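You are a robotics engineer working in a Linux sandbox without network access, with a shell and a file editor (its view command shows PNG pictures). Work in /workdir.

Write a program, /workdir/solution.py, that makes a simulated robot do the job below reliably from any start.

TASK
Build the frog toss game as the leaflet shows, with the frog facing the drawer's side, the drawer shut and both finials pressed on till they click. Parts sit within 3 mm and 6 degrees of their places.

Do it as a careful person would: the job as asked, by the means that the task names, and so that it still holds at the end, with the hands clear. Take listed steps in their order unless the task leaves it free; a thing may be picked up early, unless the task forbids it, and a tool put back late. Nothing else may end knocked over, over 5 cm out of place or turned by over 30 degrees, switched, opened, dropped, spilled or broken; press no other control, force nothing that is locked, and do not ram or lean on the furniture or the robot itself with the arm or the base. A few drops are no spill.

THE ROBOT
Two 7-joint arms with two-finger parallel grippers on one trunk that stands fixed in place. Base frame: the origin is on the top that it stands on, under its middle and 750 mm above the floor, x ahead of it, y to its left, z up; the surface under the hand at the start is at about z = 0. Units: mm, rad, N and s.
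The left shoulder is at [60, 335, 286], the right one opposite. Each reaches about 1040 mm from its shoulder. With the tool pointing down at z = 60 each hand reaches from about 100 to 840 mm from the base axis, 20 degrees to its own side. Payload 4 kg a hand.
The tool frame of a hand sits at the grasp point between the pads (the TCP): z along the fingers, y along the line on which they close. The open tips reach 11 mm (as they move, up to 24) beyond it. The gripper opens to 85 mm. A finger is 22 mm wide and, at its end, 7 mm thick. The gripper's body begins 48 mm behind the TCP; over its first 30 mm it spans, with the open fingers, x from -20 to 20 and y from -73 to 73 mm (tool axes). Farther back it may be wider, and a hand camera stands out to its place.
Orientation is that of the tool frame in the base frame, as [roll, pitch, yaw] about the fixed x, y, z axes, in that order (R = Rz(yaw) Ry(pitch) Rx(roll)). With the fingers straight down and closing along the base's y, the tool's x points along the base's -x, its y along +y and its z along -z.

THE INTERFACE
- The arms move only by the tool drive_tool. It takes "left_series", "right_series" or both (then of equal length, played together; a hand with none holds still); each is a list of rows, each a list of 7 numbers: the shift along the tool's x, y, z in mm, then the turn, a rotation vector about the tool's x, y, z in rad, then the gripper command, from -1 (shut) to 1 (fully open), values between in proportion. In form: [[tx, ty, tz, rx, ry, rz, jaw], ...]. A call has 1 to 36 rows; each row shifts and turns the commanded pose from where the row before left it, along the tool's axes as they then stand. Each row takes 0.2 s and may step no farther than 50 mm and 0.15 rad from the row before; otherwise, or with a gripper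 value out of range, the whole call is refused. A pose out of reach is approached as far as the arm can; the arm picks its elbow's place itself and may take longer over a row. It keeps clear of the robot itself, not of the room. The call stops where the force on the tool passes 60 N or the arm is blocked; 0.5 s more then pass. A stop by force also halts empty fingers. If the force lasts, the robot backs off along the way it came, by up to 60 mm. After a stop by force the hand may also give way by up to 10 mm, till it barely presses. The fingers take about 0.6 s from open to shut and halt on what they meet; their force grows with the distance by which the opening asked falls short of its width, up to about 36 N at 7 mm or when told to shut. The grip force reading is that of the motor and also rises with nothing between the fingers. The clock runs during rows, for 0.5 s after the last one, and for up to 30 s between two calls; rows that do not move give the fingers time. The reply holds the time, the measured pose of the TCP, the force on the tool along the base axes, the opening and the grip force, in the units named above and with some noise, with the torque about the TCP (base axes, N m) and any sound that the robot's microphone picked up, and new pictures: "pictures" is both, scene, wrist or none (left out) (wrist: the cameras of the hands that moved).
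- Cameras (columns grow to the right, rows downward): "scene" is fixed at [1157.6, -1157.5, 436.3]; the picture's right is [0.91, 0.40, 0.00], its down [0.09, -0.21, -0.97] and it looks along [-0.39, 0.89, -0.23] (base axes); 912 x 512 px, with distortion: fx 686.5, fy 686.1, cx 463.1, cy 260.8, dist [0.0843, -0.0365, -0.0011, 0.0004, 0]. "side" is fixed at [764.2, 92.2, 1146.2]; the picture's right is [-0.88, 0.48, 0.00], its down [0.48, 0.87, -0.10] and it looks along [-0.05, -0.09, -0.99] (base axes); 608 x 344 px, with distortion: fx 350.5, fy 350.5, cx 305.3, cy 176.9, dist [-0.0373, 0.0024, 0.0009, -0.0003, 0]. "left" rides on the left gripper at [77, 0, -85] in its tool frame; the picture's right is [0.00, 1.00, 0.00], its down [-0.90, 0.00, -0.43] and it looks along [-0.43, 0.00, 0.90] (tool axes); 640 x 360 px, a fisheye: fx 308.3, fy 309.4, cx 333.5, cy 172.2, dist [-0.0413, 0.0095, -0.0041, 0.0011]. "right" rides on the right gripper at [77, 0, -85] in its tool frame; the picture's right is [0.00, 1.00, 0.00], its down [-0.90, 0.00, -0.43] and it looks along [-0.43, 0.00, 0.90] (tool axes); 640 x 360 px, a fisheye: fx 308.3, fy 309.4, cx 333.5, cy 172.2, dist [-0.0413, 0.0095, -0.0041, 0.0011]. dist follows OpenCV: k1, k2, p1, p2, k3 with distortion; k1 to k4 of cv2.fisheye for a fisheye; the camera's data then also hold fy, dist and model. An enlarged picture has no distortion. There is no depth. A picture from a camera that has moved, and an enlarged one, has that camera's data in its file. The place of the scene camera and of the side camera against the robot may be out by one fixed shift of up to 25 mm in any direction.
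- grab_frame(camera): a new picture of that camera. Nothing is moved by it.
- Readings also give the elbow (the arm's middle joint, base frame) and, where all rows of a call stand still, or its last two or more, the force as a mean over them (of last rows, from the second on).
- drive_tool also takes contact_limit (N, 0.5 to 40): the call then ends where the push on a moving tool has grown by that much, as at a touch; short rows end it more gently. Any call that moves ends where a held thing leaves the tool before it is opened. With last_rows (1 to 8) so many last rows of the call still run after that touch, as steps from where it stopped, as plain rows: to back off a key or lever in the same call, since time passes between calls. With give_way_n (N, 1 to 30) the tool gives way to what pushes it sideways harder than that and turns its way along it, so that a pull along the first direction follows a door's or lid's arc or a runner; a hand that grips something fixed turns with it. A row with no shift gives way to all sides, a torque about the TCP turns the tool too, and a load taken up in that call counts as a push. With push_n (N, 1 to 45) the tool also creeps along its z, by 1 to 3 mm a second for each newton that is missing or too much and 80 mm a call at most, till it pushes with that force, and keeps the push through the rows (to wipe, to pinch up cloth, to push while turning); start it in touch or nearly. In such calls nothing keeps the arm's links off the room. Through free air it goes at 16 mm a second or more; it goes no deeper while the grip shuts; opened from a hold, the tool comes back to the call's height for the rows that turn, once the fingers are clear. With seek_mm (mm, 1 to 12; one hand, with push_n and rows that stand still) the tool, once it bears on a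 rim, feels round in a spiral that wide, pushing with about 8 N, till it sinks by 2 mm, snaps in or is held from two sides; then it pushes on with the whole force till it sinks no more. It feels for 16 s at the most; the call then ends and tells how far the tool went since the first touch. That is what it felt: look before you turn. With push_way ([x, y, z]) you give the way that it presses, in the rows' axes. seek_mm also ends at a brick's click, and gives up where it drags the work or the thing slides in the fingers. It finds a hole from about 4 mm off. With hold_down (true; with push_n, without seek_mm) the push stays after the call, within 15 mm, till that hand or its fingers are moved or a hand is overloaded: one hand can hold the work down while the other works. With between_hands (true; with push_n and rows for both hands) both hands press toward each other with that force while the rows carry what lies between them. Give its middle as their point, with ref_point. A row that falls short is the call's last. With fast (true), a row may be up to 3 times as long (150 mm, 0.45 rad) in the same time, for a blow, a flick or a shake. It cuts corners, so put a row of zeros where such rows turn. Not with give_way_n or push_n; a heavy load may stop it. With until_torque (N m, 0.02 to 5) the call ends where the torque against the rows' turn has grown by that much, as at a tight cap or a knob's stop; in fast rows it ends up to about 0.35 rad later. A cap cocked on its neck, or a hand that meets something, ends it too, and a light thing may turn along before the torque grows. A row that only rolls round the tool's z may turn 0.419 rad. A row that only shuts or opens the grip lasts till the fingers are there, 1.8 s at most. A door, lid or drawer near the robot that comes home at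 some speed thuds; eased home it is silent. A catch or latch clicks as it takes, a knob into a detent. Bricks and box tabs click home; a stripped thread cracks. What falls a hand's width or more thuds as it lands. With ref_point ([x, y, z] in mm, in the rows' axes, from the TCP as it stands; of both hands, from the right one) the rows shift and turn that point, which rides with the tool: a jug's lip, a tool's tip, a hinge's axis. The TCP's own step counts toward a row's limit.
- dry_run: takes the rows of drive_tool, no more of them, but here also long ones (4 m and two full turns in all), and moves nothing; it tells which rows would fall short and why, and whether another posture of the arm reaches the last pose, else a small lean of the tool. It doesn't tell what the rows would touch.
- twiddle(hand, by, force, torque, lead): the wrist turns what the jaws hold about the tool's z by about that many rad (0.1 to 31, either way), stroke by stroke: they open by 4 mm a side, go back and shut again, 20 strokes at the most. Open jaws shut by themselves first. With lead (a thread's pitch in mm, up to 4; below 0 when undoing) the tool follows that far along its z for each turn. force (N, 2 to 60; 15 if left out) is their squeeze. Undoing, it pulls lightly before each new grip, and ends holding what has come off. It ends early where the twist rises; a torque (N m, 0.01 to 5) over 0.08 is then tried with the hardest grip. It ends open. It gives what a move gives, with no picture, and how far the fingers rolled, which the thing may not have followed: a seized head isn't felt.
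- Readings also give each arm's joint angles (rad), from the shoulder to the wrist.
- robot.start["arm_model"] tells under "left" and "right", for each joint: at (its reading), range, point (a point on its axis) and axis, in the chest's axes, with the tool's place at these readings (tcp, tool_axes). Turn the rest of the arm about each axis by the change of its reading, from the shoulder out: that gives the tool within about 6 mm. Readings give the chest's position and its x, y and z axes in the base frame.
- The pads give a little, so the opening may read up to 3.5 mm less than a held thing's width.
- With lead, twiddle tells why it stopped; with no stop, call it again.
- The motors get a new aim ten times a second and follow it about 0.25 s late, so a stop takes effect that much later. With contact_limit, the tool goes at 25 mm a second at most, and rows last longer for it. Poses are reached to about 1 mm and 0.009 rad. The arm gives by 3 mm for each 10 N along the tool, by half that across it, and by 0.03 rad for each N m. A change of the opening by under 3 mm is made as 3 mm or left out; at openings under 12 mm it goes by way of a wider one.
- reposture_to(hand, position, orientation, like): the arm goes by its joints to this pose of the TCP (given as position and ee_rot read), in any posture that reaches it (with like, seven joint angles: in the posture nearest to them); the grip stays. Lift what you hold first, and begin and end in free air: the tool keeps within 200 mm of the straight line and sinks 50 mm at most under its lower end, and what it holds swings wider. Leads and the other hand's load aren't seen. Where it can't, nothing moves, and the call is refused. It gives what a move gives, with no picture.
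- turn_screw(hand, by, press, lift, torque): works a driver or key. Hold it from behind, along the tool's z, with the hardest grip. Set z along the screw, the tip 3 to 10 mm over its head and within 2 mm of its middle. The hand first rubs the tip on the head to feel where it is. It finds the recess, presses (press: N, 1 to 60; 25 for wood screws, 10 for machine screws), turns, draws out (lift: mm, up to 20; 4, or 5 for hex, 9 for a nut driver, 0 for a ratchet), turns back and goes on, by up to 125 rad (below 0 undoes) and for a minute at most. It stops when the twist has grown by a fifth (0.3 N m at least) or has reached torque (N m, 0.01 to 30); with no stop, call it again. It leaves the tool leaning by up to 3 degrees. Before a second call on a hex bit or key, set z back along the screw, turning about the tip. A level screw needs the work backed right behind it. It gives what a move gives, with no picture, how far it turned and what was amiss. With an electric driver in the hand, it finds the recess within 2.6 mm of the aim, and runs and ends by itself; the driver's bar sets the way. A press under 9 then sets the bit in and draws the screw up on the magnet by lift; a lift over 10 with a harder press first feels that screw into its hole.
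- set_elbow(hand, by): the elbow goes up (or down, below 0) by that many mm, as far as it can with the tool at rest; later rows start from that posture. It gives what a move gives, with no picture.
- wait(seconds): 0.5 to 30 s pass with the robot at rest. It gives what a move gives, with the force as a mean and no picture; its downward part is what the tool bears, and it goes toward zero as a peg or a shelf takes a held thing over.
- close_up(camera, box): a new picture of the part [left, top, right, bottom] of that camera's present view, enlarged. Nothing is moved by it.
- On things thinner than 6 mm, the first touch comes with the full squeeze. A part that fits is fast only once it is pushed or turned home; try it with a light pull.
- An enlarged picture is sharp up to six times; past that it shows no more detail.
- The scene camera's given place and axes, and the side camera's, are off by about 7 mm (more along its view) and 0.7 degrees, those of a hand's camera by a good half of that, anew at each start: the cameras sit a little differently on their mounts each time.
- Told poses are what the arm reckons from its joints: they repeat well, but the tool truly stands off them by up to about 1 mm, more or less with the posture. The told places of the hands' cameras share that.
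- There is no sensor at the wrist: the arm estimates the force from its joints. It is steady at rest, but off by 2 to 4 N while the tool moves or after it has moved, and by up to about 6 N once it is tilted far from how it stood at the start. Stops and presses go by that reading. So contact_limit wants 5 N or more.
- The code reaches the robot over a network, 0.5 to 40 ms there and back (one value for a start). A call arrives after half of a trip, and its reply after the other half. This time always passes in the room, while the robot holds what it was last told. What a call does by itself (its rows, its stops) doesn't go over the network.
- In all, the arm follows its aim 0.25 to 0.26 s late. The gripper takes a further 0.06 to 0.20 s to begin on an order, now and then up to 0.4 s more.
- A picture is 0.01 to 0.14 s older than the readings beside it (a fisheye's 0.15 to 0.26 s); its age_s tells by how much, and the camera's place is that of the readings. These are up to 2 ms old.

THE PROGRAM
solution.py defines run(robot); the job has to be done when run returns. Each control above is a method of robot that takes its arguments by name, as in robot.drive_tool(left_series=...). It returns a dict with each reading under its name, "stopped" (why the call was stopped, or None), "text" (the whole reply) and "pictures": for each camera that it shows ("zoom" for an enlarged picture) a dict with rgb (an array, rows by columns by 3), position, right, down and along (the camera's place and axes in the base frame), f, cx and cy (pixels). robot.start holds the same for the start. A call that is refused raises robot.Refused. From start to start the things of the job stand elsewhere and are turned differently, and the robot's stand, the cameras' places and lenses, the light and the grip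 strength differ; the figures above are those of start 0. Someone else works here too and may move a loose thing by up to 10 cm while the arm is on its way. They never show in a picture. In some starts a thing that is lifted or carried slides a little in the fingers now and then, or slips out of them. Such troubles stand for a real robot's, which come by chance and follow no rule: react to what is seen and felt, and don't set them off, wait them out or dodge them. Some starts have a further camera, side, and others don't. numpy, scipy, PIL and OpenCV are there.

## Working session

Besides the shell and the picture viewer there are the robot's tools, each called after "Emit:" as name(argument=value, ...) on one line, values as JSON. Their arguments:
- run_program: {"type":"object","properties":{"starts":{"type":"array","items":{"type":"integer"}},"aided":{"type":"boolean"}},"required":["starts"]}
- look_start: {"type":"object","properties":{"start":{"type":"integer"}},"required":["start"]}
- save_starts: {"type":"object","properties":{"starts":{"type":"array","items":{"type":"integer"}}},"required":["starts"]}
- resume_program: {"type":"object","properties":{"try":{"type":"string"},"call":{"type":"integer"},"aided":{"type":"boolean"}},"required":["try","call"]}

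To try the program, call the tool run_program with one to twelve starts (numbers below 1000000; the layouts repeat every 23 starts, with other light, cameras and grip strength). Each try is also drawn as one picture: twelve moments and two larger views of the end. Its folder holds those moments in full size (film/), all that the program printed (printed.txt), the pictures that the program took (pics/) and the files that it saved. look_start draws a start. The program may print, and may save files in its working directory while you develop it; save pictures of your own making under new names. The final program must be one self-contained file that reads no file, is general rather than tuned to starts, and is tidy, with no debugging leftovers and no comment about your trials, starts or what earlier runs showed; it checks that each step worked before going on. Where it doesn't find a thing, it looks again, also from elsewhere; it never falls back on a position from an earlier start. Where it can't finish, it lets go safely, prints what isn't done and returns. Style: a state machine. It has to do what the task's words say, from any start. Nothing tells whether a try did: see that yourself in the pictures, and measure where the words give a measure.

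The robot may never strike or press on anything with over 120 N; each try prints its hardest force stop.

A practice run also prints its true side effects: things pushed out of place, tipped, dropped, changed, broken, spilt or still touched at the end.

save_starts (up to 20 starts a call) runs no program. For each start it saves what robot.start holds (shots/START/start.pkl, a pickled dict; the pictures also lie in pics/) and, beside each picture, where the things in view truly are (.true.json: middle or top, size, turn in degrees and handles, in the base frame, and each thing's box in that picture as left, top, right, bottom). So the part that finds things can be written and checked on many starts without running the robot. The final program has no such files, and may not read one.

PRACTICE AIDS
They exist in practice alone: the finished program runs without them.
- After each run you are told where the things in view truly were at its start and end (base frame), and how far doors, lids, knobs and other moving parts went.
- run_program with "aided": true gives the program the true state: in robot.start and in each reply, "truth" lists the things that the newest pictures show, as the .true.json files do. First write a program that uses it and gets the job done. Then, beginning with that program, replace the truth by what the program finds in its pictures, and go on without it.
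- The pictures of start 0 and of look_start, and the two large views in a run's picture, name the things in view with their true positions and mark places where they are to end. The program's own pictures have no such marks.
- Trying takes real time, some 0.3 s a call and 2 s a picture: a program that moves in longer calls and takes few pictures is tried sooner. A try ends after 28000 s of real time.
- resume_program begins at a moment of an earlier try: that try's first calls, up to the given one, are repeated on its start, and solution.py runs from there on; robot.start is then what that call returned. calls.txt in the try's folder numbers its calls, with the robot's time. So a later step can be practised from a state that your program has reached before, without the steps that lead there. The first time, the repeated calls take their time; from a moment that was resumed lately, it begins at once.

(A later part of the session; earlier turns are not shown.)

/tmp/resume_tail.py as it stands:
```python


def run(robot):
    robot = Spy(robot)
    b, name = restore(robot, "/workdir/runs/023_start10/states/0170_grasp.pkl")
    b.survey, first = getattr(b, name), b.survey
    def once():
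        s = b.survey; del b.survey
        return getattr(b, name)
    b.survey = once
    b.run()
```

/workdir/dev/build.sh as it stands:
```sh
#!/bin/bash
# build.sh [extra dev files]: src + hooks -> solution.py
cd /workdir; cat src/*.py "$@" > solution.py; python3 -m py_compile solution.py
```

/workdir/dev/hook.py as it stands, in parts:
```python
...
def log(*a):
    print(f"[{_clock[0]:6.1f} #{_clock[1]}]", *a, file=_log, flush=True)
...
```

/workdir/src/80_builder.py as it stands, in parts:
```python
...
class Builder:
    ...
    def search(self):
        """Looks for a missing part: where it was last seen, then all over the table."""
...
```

```bash
cd /workdir && ls runs/026_start12 && cat runs/026_start12/printed.txt | head; for s in 12 22 28; do echo "=== $s"; grep -v resettle runs/026_start$s/log.txt | grep -B7 -A3 "SETBACK" | cut -c1-190; done
```

```text
calls.txt
film
film.png
log.txt
pics
printed.txt
snaps
solution.py
states
drawer: the cabinet isn't where it was
short post: the right hand has no clear way
back board: the back board didn't go in
The game is built.
=== 12
[ 111.5 #78] identify [ 584. -452.   22.] 3 finial 10 0.88 [ 584.82 -442.21   11.16] head -179.3 tilt 83.8
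[ 120.6 #87] identify [ 564. -358.   28.] 3 finial 11 0.85 [ 563.75 -359.33    9.55] head -125.3 tilt 0.5
[ 120.6 #87] STATE choose drawer
[ 120.6 #87] STATE make_room drawer
[ 120.6 #87] place [420.  20.   0.] head -10.0 tilt 0.0 []
[ 120.6 #87] STATE approach drawer
[ 125.0 #90] standoff cabinet 0.19 [-1.81 -2.24  0.03] 1.7
[ 125.0 #90] SETBACK the cabinet isn't where it was
[ 125.0 #90] STATE look_again drawer
[ 125.0 #90] STATE survey drawer
[ 148.4 #99] cabinet [423.91  -9.89  -0.56] head 2.8 tilt 0.0 0.7
--
[ 509.9 #373] dry right hand would fall short: row 18, 19, 20, 21, 22, 23 (row 18: the arm would meet the other arm; short by 10.0 mm and 0.017 rad;
[ 509.9 #374] dry right hand would fall short: row 13 (row 13: the arm would meet the other arm; short by 8.0 mm and 0.017 rad; another posture of t
[ 509.9 #375] dry right hand would fall short: row 16 (row 16: the arm would meet the other arm; short by 8.0 mm and 0.017 rad; another posture of t
[ 509.9 #376] dry right hand would fall short: row 13 (row 13: the arm would meet the other arm; short by 16.0 mm and 0.035 rad; another posture of 
[ 509.9 #377] dry right hand would fall short: row 17 (row 17: the arm would meet the other arm; short by 15.0 mm and 0.035 rad; another posture of 
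[ 509.9 #378] dry right hand would fall short: row 13, 14, 15, 16, 17, 18 (row 13: the arm would meet the other arm; short by 11.0 mm and 0.035 rad;
[ 509.9 #379] dry right hand would fall short: row 18, 19, 20, 21, 22, 23 (row 18: the arm would meet the other arm; short by 10.0 mm and 0.017 rad;
[ 516.5 #383] SETBACK the right hand has no clear way
[ 516.5 #383] STATE recover short post
[ 516.5 #383] STATE survey short post
[ 540.1 #392] confirm back board [0.4  0.09] 0.84
--
[ 691.5 #486] STATE insert back board
[ 693.6 #487] entry [0.06 0.25 0.61] [ 0.6 -0.1  0.8]
[ 695.3 #488] STOP drive_tool stopped in row 5 (left hand): the force on the tool changed by as much as was asked; the commanded pose now lies on the row's line, as far along as the tool got
[ 695.3 #488] entered [0. 0. 0.] [ 0.3 -0.1  0.3]
[ 695.3 #490] grip back board 2 [0.83 0.78 0.78 0.67 0.54] [0.83 0.88] [ 4.44  0.49 27.25] [-0.2   0.68  0.11] w 5.9
[ 695.3 #490] on course 10 11.07 1.3 [ 0.3 -0.1  0.3]
[ 695.3 #490] STATE back_off back board
[ 698.9 #491] SETBACK the back board didn't go in
[ 698.9 #491] STATE check_grip back board
[ 698.9 #492] grip back board 1 [0.93] [0.93] [ 7.49  0.38 23.89] [0.07 1.43 0.1 ] w 5.9
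[ 698.9 #492] STATE carry back board
=== 22
[ 110.1 #80] identify [ 552. -210.   18.] 3 finial 10 0.91 [ 554.98 -220.71   10.85] head -162.1 tilt 83.2
[ 119.2 #89] identify [ 592. -358.   26.] 3 finial 10 0.87 [ 592.35 -360.13    9.2 ] head 14.7 tilt 1.5
[ 119.2 #89] STATE choose drawer
[ 119.2 #89] STATE make_room drawer
[ 119.2 #89] place [430. -40.   0.] head 80.0 tilt 0.0 []
[ 119.2 #89] STATE approach drawer
[ 124.6 #92] standoff cabinet 0.1 [-1.08 -0.03  0.  ] 0.7
[ 124.6 #92] SETBACK the cabinet isn't where it was
[ 124.6 #92] STATE look_again drawer
[ 124.6 #92] STATE survey drawer
[ 146.2 #101] cabinet [522.52 -49.58  -0.27] head 83.3 tilt 0.0 0.75
--
[ 378.6 #269] entry [ 0.9   0.08 -0.65] [-0.7  0.  -1. ]
[ 381.1 #270] STOP drive_tool stopped in row 9 (right hand): the force on the tool changed by as much as was asked; the commanded pose now lies on the row's line, as far along as the tool go
[ 381.1 #270] entered [0. 0. 0.] [ 0.5  1.5 -0.7]
[ 381.1 #270] inserted [0.6  0.38 8.15] [ 0.5  1.5 -0.7]
[ 381.1 #272] grip bridge 2 [0.79 0.75 0.75 0.76 0.75] [0.84 0.91] [ 0.   -0.58 -0.68] [-0.45 -0.35  0.37] w 12.0
[ 381.1 #272] short 7.93 [ 0.15 -0.51  7.93] 0.5
[ 381.1 #272] STATE back_off bridge
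[ 384.7 #273] SETBACK the bridge didn't go in
[ 384.7 #273] STATE check_grip bridge
[ 384.7 #274] grip bridge 1 [0.81 0.88 0.87 0.88 0.81] [0.88] [ 2.93 -0.12  6.79] [ -0.07 -20.7    0.01] w 12.0
[ 384.7 #274] STATE carry bridge
=== 28
[ 122.4 #79] identify [ 644. -546.   20.] 3 finial 10 0.88 [ 641.8  -545.65    1.78] head -131.2 tilt 1.3
[ 130.8 #88] identify [ 600. -450.   26.] 3 finial 11 0.78 [ 598.91 -448.78    9.7 ] head 56.6 tilt 4.5
[ 130.8 #88] STATE choose drawer
[ 130.8 #88] STATE make_room drawer
[ 130.8 #88] place [420. -90.   0.] head 80.0 tilt 0.0 []
[ 130.8 #88] STATE approach drawer
[ 136.2 #91] standoff cabinet 0.07 [-1.51 -0.16 -0.01] 1.5
[ 136.2 #91] SETBACK the cabinet isn't where it was
[ 136.2 #91] STATE look_again drawer
[ 136.2 #91] STATE survey drawer
[ 161.0 #100] cabinet [ 642.17 -147.39   -0.19] head -16.9 tilt 0.0 0.86
--
[ 161.0 #100] place [420. -90.   0.] head 80.0 tilt 0.0 []
[ 161.0 #100] STATE approach drawer
[ 168.4 #103] standoff cabinet 0.9 [-0.35  0.14  0.01] 0.0
[ 168.4 #103] STATE grasp drawer
[ 175.1 #107] grasp True 53.0 53 [-0.68  0.21  0.42] [-0.2 -0.6  2.7]
[ 175.1 #107] STATE shift_cabinet drawer
[ 181.9 #109] STOP drive_tool stopped in row 31 (right hand): the held thing left the tool; the commanded pose is now the measured one
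[ 181.9 #109] SETBACK the cabinet didn't get to its place: stopped in row 31 (right hand): the held thing left the tool; the commanded pose is now the measured one
[ 181.9 #109] STATE recover drawer
[ 184.6 #110] STATE check_grip drawer
[ 184.6 #110] STATE dropped drawer
[ 185.9 #111] SETBACK the cabinet slipped out of the fingers
[ 185.9 #111] STATE find_cabinet drawer
[ 192.9 #120] STATE choose drawer
[ 192.9 #120] STATE make_room drawer
```

```bash
cd /workdir && grep -n "SETBACK the right hand" runs/026_start12/log.txt; awk '/#3[4-9][0-9]\]/' runs/026_start12/log.txt | grep -v "] dry" | sed -n '1,200p' | grep -A40 "STATE plan_step short post" | cut -c1-175 | head -60; grep -c "] dry" runs/02[56]*/log.txt
```

```text
360:[ 516.5 #383] SETBACK the right hand has no clear way
[ 498.7 #364] STATE plan_step short post
[ 498.7 #364] plan None inf 290 51
[ 498.7 #364] plan ('right', 'short post', array([ 0,  0, 33]), np.int64(22), 38, 38, 'lean', 30, 60) 13.46 14191 4
[ 498.7 #364] plan ('right', 'short post', array([ 0,  0, 33]), np.int64(22), 38, 38, 'lean', 0, 0) 0.04 2102 1
[ 498.7 #364] STATE approach short post
[ 509.9 #366] resettle left [-0.6  0.2  0.4] 0.3 q [-0.14  0.26  0.31  1.46 -0.08  1.44  1.15] elbow [-14.  27.   3.]
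[ 514.6 #381] resettle right [-0.5 -0.4 -0.1] 0.32 q [ 0.21  0.3   0.81  1.47 -0.22  1.47  1.3 ] elbow [ 9. 14. -3.]
[ 516.5 #383] resettle left [-0.5 -0.1  0.5] 0.3 q [-0.14  0.26  0.31  1.46 -0.08  1.44  1.15] elbow [-14.  27.   4.]
[ 516.5 #383] SETBACK the right hand has no clear way
[ 516.5 #383] STATE recover short post
[ 516.5 #383] resettle left [-0.4  -0.08  0.4 ] 0.24 q [-0.14  0.26  0.31  1.46 -0.08  1.44  1.15] elbow [-14.  27.   4.]
[ 516.5 #383] resettle right [-0.4  -0.32 -0.08] 0.26 q [ 0.21  0.3   0.81  1.47 -0.22  1.47  1.3 ] elbow [ 9. 14. -3.]
[ 516.5 #383] STATE survey short post
[ 521.4 #385] resettle left [ 0.  -0.9  0. ] 0.33 q [ 0.    0.12 -0.09  1.47  0.01  1.56  2.62] elbow [ 2. 59.  3.]
[ 525.6 #387] resettle right [0.9 0.1 0.1] 0.23 q [ 0.4   0.11  0.37  1.48 -0.04  1.56  2.67] elbow [ -1. -41.   3.]
[ 540.1 #392] confirm back board [0.4  0.09] 0.84
[ 540.1 #392] confirm side fence [0.2  0.12] 0.8
[ 540.1 #392] confirm side fence [0.23 0.15] 0.78
[ 540.1 #392] confirm front rail [0.21 0.21] 0.87
[ 540.1 #392] confirm short post [0.57 0.8 ] 0.76
[ 540.1 #392] confirm finial [0.99 1.69] 0.74
[ 540.1 #392] confirm finial [0.81 3.75] 0.77
[ 540.1 #392] lumps []
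[ 540.1 #392] STATE choose short post
[ 540.1 #392] STATE plan_step short post
[ 540.1 #392] plan None inf 289 51
[ 540.1 #392] plan ('left', 'short post', array([ 0,  0, 33]), np.int64(22), 38, 38, 'lean', 10, 10) 15.48 14191 4
[ 540.1 #392] plan ('left', 'short post', array([ 0,  0, 23]), np.int64(22), 30, 31, 'lean', 40, 50) 12.67 156 48
[ 540.1 #392] STATE approach short post
[ 552.2 #394] resettle left [-0.54 -0.26  0.51] 0.34 q [ 0.61  0.52  0.44  1.97 -0.23  0.89  0.35] elbow [-0.  1.  1.]
[ 552.2 #395] standoff short post 0.95 [ 0.11 -0.   -0.79] 0.6
[ 552.2 #395] STATE grasp short post
[ 559.2 #399] grasp True 22.1 22 [0.11 0.08 0.12] [-0.1 -1.1  2. ]
[ 559.2 #399] STATE lift short post
runs/025_start10/log.txt:0
runs/025_start11/log.txt:0
runs/025_start13/log.txt:0
runs/025_start7/log.txt:0
runs/026_start1/log.txt:0
runs/026_start11/log.txt:0
runs/026_start12/log.txt:13
runs/026_start16/log.txt:0
runs/026_start21/log.txt:0
runs/026_start22/log.txt:0
runs/026_start28/log.txt:0
runs/026_start4/log.txt:0
```

```bash
cd /workdir && for f in runs/02[2-6]*/log.txt; do grep -B40 "STOP.*held thing left" $f | awk -v f=$f '/STATE/{s=$0} /held thing left/&&/STOP/{print f, substr(s,1,50), substr($0,1,70)}'; done; grep -h "TEXT" runs/02[2-6]*/log.txt | cut -c14-140 | sed 's/[0-9.]\+/N/g' | sort | uniq -c | sort -rn | head
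```

```text
runs/022_start1/log.txt [ 329.4 #228] STATE carry wheel [ 336.8 #232] STOP drive_tool stopped in row 9 (right hand): the held 
runs/023_start21/log.txt [ 728.0 #541] STATE survey finial [ 739.5 #546] STOP drive_tool stopped in row 12 (right hand): the held
runs/023_start21/log.txt [ 782.6 #586] STATE survey finial [ 797.6 #594] STOP drive_tool stopped in row 6 (right hand): the held 
runs/023_start21/log.txt [ 934.0 #672] STATE survey finial [ 956.0 #681] STOP drive_tool stopped in row 9 (right hand): the held 
runs/023_start22/log.txt [ 843.7 #625] STATE survey finial [ 868.5 #634] STOP drive_tool stopped in row 14 (right hand): the held
runs/023_start22/log.txt [1057.9 #737] STATE survey finial [1072.2 #742] STOP drive_tool stopped in row 7 (right hand): the held 
runs/023_start23/log.txt [ 119.3 #93] STATE shift_cabinet drawer [ 124.8 #95] STOP drive_tool stopped in row 25 (right hand): the held 
runs/023_start23/log.txt [ 655.5 #480] STATE lift front rail [ 657.3 #481] STOP drive_tool stopped in row 8 (left hand): the held t
runs/026_start28/log.txt [ 175.1 #107] STATE shift_cabinet drawer [ 181.9 #109] STOP drive_tool stopped in row 31 (right hand): the held
     26  TEXT drive_tool heard: snap
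     10 TEXT drive_tool left hand out of reach, approached as far as the arm can: row N (row N: joint N, N at its end (N is at the shou
      6  TEXT drive_tool stopped in row N (right hand): the held thing left the tool; the commanded pose is now the measured one
      2  TEXT drive_tool left hand out of reach, approached as far as the arm can: row N (row N: joint N at its end (N is at the should
      1 TEXT drive_tool left hand out of reach, approached as far as the arm can: row N (row N: joint N at its end (N is at the shoulde
      1 EXT drive_tool left hand out of reach, approached as far as the arm can: row N (row N: joint N, N at its end (N is at the shoul
      1  TEXT drive_tool heard: thud, thud, thud
      1  TEXT drive_tool heard: thud, thud
```

```bash
cd /workdir && cat dev/resume.sh; sed -n 1,135p src/30_vision.py
```

```text
#!/bin/bash
# resume.sh RUNPREFIX NNNN [extra]: build a solution.py that goes on from a saved state
cd /workdir; f=$(ls /workdir/runs/$1*/states/$2*.pkl | head -1); echo $f; shift; shift
cat > /tmp/resume_tail.py <<E2


def run(robot):
    robot = Spy(robot)
    b, name = restore(robot, "$f")
    b.survey, first = getattr(b, name), b.survey
    def once():
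        s = b.survey; del b.survey
        return getattr(b, name)
    b.survey = once
    b.run()
E2
dev/build.sh dev/hook.py /tmp/resume_tail.py "$@"


# --------------------------------------------------------------------------------------
# Pictures, and the matching of shapes to their edges
# --------------------------------------------------------------------------------------

def ramp(x, zero, one):
    return np.clip((x - zero) / (one - zero), 0, 1)


def colour_table():
    """For 64 levels of red, green and blue: how well they match each colour. 0.5 is "may be"."""
    r, g, b = np.meshgrid(*[np.arange(2, 256, 4, dtype=np.float32)] * 3, indexing="ij")
    reddish, bluish, light = np.log((r + 8) / (g + 8)), np.log((b + 8) / (g + 8)), np.maximum(np.maximum(r, g), b)
    hue = reddish + 0.42 * bluish
    dim, glare = 0.5 * ramp(light, 45, 22), 0.5 * ramp(r, 165, 215) * ramp(reddish, -0.2, -0.1)
    warm = ramp(reddish, -0.08, 0.0) * ramp(hue, 0.42, 0.25)
    table = np.ones(r.shape + (10,), np.float32)
    table[..., GREEN] = ramp(reddish, -0.03, -0.11) * ramp(bluish, 0.1, 0.02) * ramp(bluish, -0.48, -0.33) * (1 - 2 * glare)
    table[..., BROWN] = warm * ramp(bluish, -0.46, -0.32) * ramp(hue, 0.25, 0.15) * ramp(light, 175, 135)
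    table[..., BRASS] = np.maximum(ramp(bluish, -0.3, -0.62) * ramp(hue, 0.3, 0.15), np.maximum(dim, glare))
    table[..., WOOD] = np.maximum(warm * ramp(bluish, -0.2, -0.34) * ramp(bluish, -1.15, -0.8) * ramp(light, 40, 75), glare)
    table[..., RED] = np.maximum(ramp(hue, 0.2, 0.42), 0.6 * dim)
    table[..., WHITE] = ramp(reddish, -0.11, -0.05) * ramp(reddish, 0.3, 0.18) * ramp(bluish, -0.55, -0.36) * ramp(light, 85, 140)
    table[..., BLUE] = ramp(reddish, -0.06, -0.2) * ramp(bluish, 0.0, 0.1)
    table[..., WALNUT] = np.maximum(ramp(reddish, -0.05, 0.05) * ramp(light, 150, 110), 2 * dim)
    table[..., DARK] = np.maximum(ramp(light, 110, 60), 0.5)
    return table


COLOUR_TABLE = colour_table()
CONFUSABLE = np.eye(10, dtype=bool)     # [a, b]: a thing of colour b may look like colour a
CONFUSABLE[:, UNKNOWN] = True
CONFUSABLE[BRASS, [WOOD, WALNUT, DARK]] = CONFUSABLE[WOOD, [BRASS, WHITE, WALNUT]] = True
CONFUSABLE[WHITE, [WOOD, BROWN]] = CONFUSABLE[WALNUT, [BROWN, WOOD, BRASS, RED, DARK]] = True
CONFUSABLE[BROWN, [WALNUT, WOOD, WHITE, DARK]] = CONFUSABLE[RED, WALNUT] = True


def matches(rgb, colour):
    level = rgb.astype(np.uint8) >> 2
    return COLOUR_TABLE[level[..., 0], level[..., 1], level[..., 2], colour]


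class Lens:
    """The projection of a camera or of an enlarged picture."""

    def __init__(self, picture):
        self.f = np.array([picture["f"], picture.get("fy", picture["f"])])
        self.centre = np.array([picture["cx"], picture["cy"]])
        self.model, self.k = picture.get("model"), picture.get("dist")
        self.size = np.array(picture["rgb"].shape[1::-1])

    def project(self, points):
        x, z, k = points[..., :2], points[..., 2:], self.k
        if self.model == "fisheye":
            r = np.linalg.norm(x, axis=-1, keepdims=True) + 1e-9
            t = np.arctan2(r, z)
            x = x / r * t * (1 + k[0] * t ** 2 + k[1] * t ** 4 + k[2] * t ** 6 + k[3] * t ** 8)
            return np.where(t < 0.97, x * self.f + self.centre, -1e4)
        return np.where(z > 1, np.clip(x / np.maximum(z, 1) * self.f + self.centre, -1e4, 1e4), -1e4)

    def rays(self, pixels):
        x, k = (pixels - self.centre) / self.f, self.k
        if self.model != "fisheye":
            return unit(np.concatenate([x, np.ones_like(x[..., :1])], -1))
        r = t = np.linalg.norm(x, axis=-1, keepdims=True)
        for _ in range(4):
            t = r / (1 + k[0] * t ** 2 + k[1] * t ** 4 + k[2] * t ** 6 + k[3] * t ** 8)
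        return np.concatenate([unit(x) * np.sin(t), np.cos(t)], -1)

    def inside(self, pixels, margin=2):
        return ((pixels >= margin) & (pixels <= self.size - 1 - margin)).all(-1)


def told_pose(picture):
    axes = np.array([picture["right"], picture["down"], picture["along"]], float).T
    return pose(Rotation.from_matrix(axes).as_matrix(), picture["position"])


class Joint:
    """A pose that a fit may adjust: along and about its own axes, within the given spreads."""

    def __init__(self, T, spread_mm, spread_degrees):
        self.reset(T)
        self.spread = np.r_[np.broadcast_to(spread_mm, 3), np.radians(np.broadcast_to(spread_degrees, 3))]

    def reset(self, T):
        self.T, self.rest = T.copy(), T.copy()

    @property
    def offset(self):
        change = inv(self.rest) @ self.T
        return np.r_[change[:3, 3], rotvec(change)]

    def adjust(self, step):
        self.T = self.T @ pose(rotation(step[3:]), step[:3])


def chain_pose(chain):
    """Multiplies a chain of joints and fixed poses; also gives each joint's own pose in the base frame."""
    T, joints = np.eye(4), []
    for link in chain:
        T = T @ (link.T if isinstance(link, Joint) else link)
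        if isinstance(link, Joint):
            joints.append((link, T))
    return T, joints


class View:
    """A picture, the chain of poses that leads to its camera, and the robot's own parts in it."""

    def __init__(self, picture, chain, robot_parts=()):
        self.lens, self.rgb, self.chain = Lens(picture), picture["rgb"], chain
        self.robot_parts = list(robot_parts)
        self.smooth = cv2.GaussianBlur(self.rgb, (0, 0), 0.8)

    @property
    def T(self):
        return chain_pose(self.chain)[0]

    def project(self, points):
        return self.lens.project(apply(inv(self.T), points))

    def sample(self, pixels, image=None):
        image = self.smooth if image is None else image
        grid = pixels.reshape(len(pixels), -1, 2).astype(np.float32)
        values = cv2.remap(image, grid, None, cv2.INTER_LINEAR, borderMode=cv2.BORDER_REPLICATE)
        return values.reshape(pixels.shape[:-1] + image.shape[2:]).astype(np.float32)


class Edges:
    """The edges of a body that one view should show, and where the picture has edges near them."""

    STEPS = 41
```

```bash
cd /workdir && cat > dev/slides.py <<'EOF'
import re,glob,sys,numpy as np
for f in sorted(sum([glob.glob(f'/workdir/runs/{p}*/log.txt') for p in sys.argv[1:]],[])):
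    out=[];prev=None;st=''
    for l in open(f):
        if 'STATE' in l:
            s=l.split('STATE')[1].split()[0]
            if s=='grasp': prev=np.zeros(6); n=0
            if s in('lift','carry','insert','back_off','put_down','shift_cabinet'): st=s
        if 'STOP' in l and 'left the tool' in l: out.append(f'DROP@{st}')
        m=re.search(r'\] grip (\D+) \d.*\[([^\]]*)\] \[([^\]]*)\] w',l)
        if m and prev is not None:
            v=np.array((m[2]+' '+m[3]).split(),float); d=v-prev; prev=v
            if np.linalg.norm(d[:3])>3.5 or np.linalg.norm(d[3:])>5 and m[1]!='finial': out.append(f'{m[1]}@{st} {np.linalg.norm(d[:3]):.0f}mm/{np.linalg.norm(d[3:]):.0f}')
    if out: print(f.split('/')[-2],'; '.join(out))
EOF
python3 dev/slides.py 025 026
```

```text
025_start10 bridge@carry 4mm/1; back board@lift 4mm/5; back board@carry 4mm/5
025_start7 back board@carry 4mm/1
026_start1 wheel@carry 2mm/6; side fence@carry 7mm/3
026_start11 bridge@carry 4mm/4; bridge@lift 5mm/2; bridge@carry 6mm/1; back board@lift 6mm/2; back board@carry 6mm/2; side fence@lift 5mm/0; side fence@carry 4mm/0; side fence@lift 4mm/1; side fence@carry 4mm/0
026_start12 bridge@carry 4mm/0; tall post@lift 22mm/1; back board@lift 25mm/1; back board@carry 4mm/1; back board@back_off 5mm/1; back board@carry 4mm/1; side fence@carry 4mm/2; finial@carry 4mm/3
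026_start21 side fence@lift 8mm/0; side fence@carry 6mm/0
026_start22 bridge@back_off 8mm/20; bridge@carry 8mm/20
026_start28 DROP@shift_cabinet; bridge@lift 4mm/36; bridge@carry 4mm/36
026_start4 wheel@carry 2mm/24; back board@lift 9mm/41; back board@carry 8mm/42; front rail@lift 6mm/10; front rail@carry 8mm/8; side fence@lift 13mm/1; side fence@carry 12mm/1; side fence@lift 13mm/2; side fence@carry 13mm/1
```

```bash
cd /workdir && grep -v resettle runs/026_start4/log.txt | grep -E "grip (back|front|side)|line up|watch|STOP" | tail -42 | head -24 | cut -c1-170; echo; grep -v resettle runs/026_start28/log.txt | grep -A8 "STATE lift bridge" | cut -c1-170 | grep -E "grip|line"; grep "grip wheel" runs/026_start4/log.txt | cut -c1-150; grep -E "grip (tall post|back board)" runs/026_start12/log.txt | cut -c1-150
```

```text
[ 534.7 #401] line up [  0.31 -69.83 -34.  ] 41.55
[ 541.4 #404] grip back board 2 [0.89] [0.9  0.82] [-0.66  0.84 -0.49] [-0.02 -0.13  0.01] w 6.1
[ 541.4 #404] line up [ -0.11   0.89 -15.96] 0.27
[ 544.2 #407] grip back board 2 [0.89] [0.9  0.81] [-0.49  0.81 -0.57] [-0.01 -0.21 -0.01] w 6.1
[ 544.2 #407] line up [-0.35  0.21  0.38] 0.22
[ 548.7 #411] grip back board 2 [0.89] [0.9  0.83] [-0.36  0.74 -0.63] [-0.01 -0.27 -0.01] w 6.1
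[ 576.9 #425] STATE check_grip front rail
[ 576.9 #426] grip front rail 1 [0.83 0.81 0.86 0.79 0.78] [0.86] [ 1.65  1.45 -5.1 ] [ 1.73 10.08  0.39] w 6.1
[ 583.4 #430] watch [-0.72  0.61 -0.34] [-1.   -0.02  0.03]
[ 583.4 #432] grip front rail 2 [0.43 0.79 0.8  0.79 0.36] [0.84 0.8 ] [-1.48  0.85  1.71] [ 0.01  1.83 -0.04] w 6.1
[ 583.4 #432] line up [-0.15 -8.51  2.4 ] 8.41
[ 587.3 #435] grip front rail 2 [0.85 0.8  0.8  0.8  0.52] [0.85 0.78] [-1.28  0.97  1.43] [-0.18  1.73 -0.02] w 6.1
[ 587.3 #435] line up [  0.47   0.05 -16.23] 0.29
[ 591.1 #438] grip front rail 2 [0.85 0.8  0.8  0.4  0.46] [0.85 0.8 ] [-1.35  0.94  1.63] [-0.11  1.72 -0.02] w 6.1
[ 591.1 #438] line up [ 0.66 -0.07  1.48] 0.28
[ 596.2 #442] grip front rail 2 [0.86] [0.85 0.8 ] [-1.16  0.87  1.46] [-0.13  1.75 -0.02] w 6.1
[ 619.0 #456] STATE check_grip side fence
[ 619.0 #457] grip side fence 1 [0.7  0.79 0.81 0.67 0.67] [0.81] [ -0.55   2.02 -12.48] [ 1.03 -0.55  0.26] w 6.1
[ 629.2 #463] watch [-0.47  0.81 -0.34] [ 0.01 -1.    0.02]
[ 629.2 #465] grip side fence 2 [0.49 0.81 0.81 0.81 0.81] [0.86 0.79] [-0.42  0.47 -0.59] [-0.19 -0.13 -0.09] w 6.1
[ 629.2 #465] line up [ 1.27 -0.5  -3.71] 1.52
[ 632.8 #468] grip side fence 2 [0.85] [0.86 0.83] [-0.46  0.47 -0.44] [-0.16 -0.16 -0.09] w 6.1
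[ 632.8 #468] line up [-0.07 -0.64  0.45] 0.33
[ 637.3 #472] grip side fence 2 [0.85] [0.86 0.81] [-0.38  0.42 -0.65] [-0.18 -0.11 -0.12] w 6.1

[ 365.2 #247] STATE check_grip bridge
[ 365.2 #248] grip bridge 1 [0.79 0.83 0.58 0.84 0.85] [0.85] [ 1.42 -0.16  3.34] [ -0.16 -36.04  -0.05] w 11.9
[ 378.6 #254] STATE line_up bridge
[ 378.6 #256] grip bridge 2 [0.22 0.82 0.81 0.78 0.82] [0.9  0.93] [ 0.93 -0.17 -1.  ] [ 0.14 -0.17  0.38] w 11.9
[ 378.6 #256] line up [ -2.39 -16.23 -25.58] 35.82
[ 384.5 #259] grip bridge 2 [0.85] [0.88 0.94] [ 0.32 -0.26 -0.4 ] [ 0.3  -0.26  0.37] w 11.9
[ 409.9 #279] STATE check_grip bridge
[ 409.9 #280] grip bridge 1 [0.96] [0.96] [-0.7  -0.14  1.99] [ 0.14 -0.2  -0.06] w 11.9
[ 421.5 #286] STATE line_up bridge
[ 421.5 #288] grip bridge 2 [0.77 0.71 0.71 0.72 0.7 ] [0.8  0.88] [ 0.13 -0.1   0.33] [-0.05  0.05 -0.46] w 11.9
[ 421.5 #288] line up [ -1.55  -1.2  -15.6 ] 0.39
[ 425.1 #291] grip bridge 2 [0.74 0.68 0.69 0.68 0.69] [0.77 0.86] [0.07 0.01 0.23] [-0.17  0.3  -0.44] w 11.9
[ 257.8 #184] STATE check_grip wheel
[ 257.8 #185] grip wheel 1 [0.94] [0.94] [-0.52 -0.08 -0.18] [-1.85 -0.24  0.43] w 30.8
[ 267.0 #193] grip wheel 2 [0.87] [0.9  0.86] [ 0.15  0.01 -1.34] [-1.62  0.25  0.2 ] w 30.8
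[ 269.9 #196] grip wheel 2 [0.61 0.85 0.85 0.85 0.85] [0.9  0.88] [ 0.6  -0.01 -3.5 ] [-25.35   3.72   0.63] w 24.7
[ 274.4 #199] grip wheel 2 [0.89] [0.9  0.87] [ 0.13 -0.26 -3.26] [-24.82   4.01   0.79] w 24.7
[ 276.6 #202] grip wheel 2 [0.92] [0.92 0.84] [ 0.32 -0.09 -3.12] [-24.93   4.37   0.76] w 24.7
[ 281.0 #207] grip wheel 2 [0.9] [0.93 0.84] [ 0.28  0.08 -3.11] [-25.64   4.47   0.39] w 24.7
[ 396.7 #284] STATE check_grip tall post
[ 396.7 #285] grip tall post 1 [0.65 0.81 0.81 0.72 0.75] [0.81] [ 2.65  0.24 22.31] [0.42 0.77 0.02] w 22.1
[ 411.5 #293] grip tall post 2 [0.93] [0.93 0.94] [ 3.93  0.19 20.21] [ 0.29  0.22 -0.19] w 22.1
[ 414.0 #296] grip tall post 2 [0.92] [0.92 0.93] [ 3.91  0.37 20.36] [ 0.25  0.24 -0.29] w 22.1
[ 419.0 #301] grip tall post 2 [0.94] [0.92 0.93] [ 3.82  0.28 20.89] [ 0.16  0.12 -0.29] w 22.1
[ 437.7 #314] STATE check_grip tall post
[ 437.7 #315] grip tall post 1 [0.96] [0.96] [-0.44  0.59  0.14] [0.17 0.18 0.05] w 22.1
[ 447.6 #323] grip tall post 2 [0.89] [0.91 0.9 ] [-0.05  0.4  -1.07] [ 0.31 -0.03 -0.47] w 22.1
[ 450.4 #326] grip tall post 2 [0.89] [0.9  0.92] [-0.16  0.49 -0.8 ] [ 0.24 -0.01 -0.49] w 22.1
[ 455.6 #331] grip tall post 2 [0.88] [0.9  0.91] [-0.2   0.55 -0.83] [ 0.19 -0.01 -0.6 ] w 22.1
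[ 679.1 #476] STATE check_grip back board
[ 679.1 #477] grip back board 1 [0.75 0.89 0.89 0.85 0.72] [0.89] [ 7.33  0.32 23.99] [0.06 0.78 0.08] w 5.9
[ 688.7 #483] grip back board 2 [0.93] [0.92 0.88] [ 4.54  0.56 27.13] [-0.44  0.04  0.14] w 5.9
[ 691.5 #486] grip back board 2 [0.86] [0.85 0.87] [ 4.43  0.67 26.12] [-1.41  0.58  0.35] w 5.9
[ 695.3 #490] grip back board 2 [0.83 0.78 0.78 0.67 0.54] [0.83 0.88] [ 4.44  0.49 27.25] [-0.2   0.68  0.11] w 5.9
[ 698.9 #491] STATE check_grip back board
[ 698.9 #492] grip back board 1 [0.93] [0.93] [ 7.49  0.38 23.89] [0.07 1.43 0.1 ] w 5.9
[ 701.6 #498] grip back board 2 [0.93] [0.91 0.87] [ 4.63  0.62 27.22] [-0.12  0.65  0.11] w 5.9
[ 704.3 #501] grip back board 2 [0.85 0.8  0.8  0.55 0.55] [0.85 0.88] [ 4.64  0.58 26.84] [-0.36  0.79  0.19] w 5.9
[ 709.5 #505] grip back board 2 [0.81 0.76 0.76 0.53 0.52] [0.81 0.88] [ 4.76  0.62 27.59] [0.02 0.55 0.1 ] w 5.9
```

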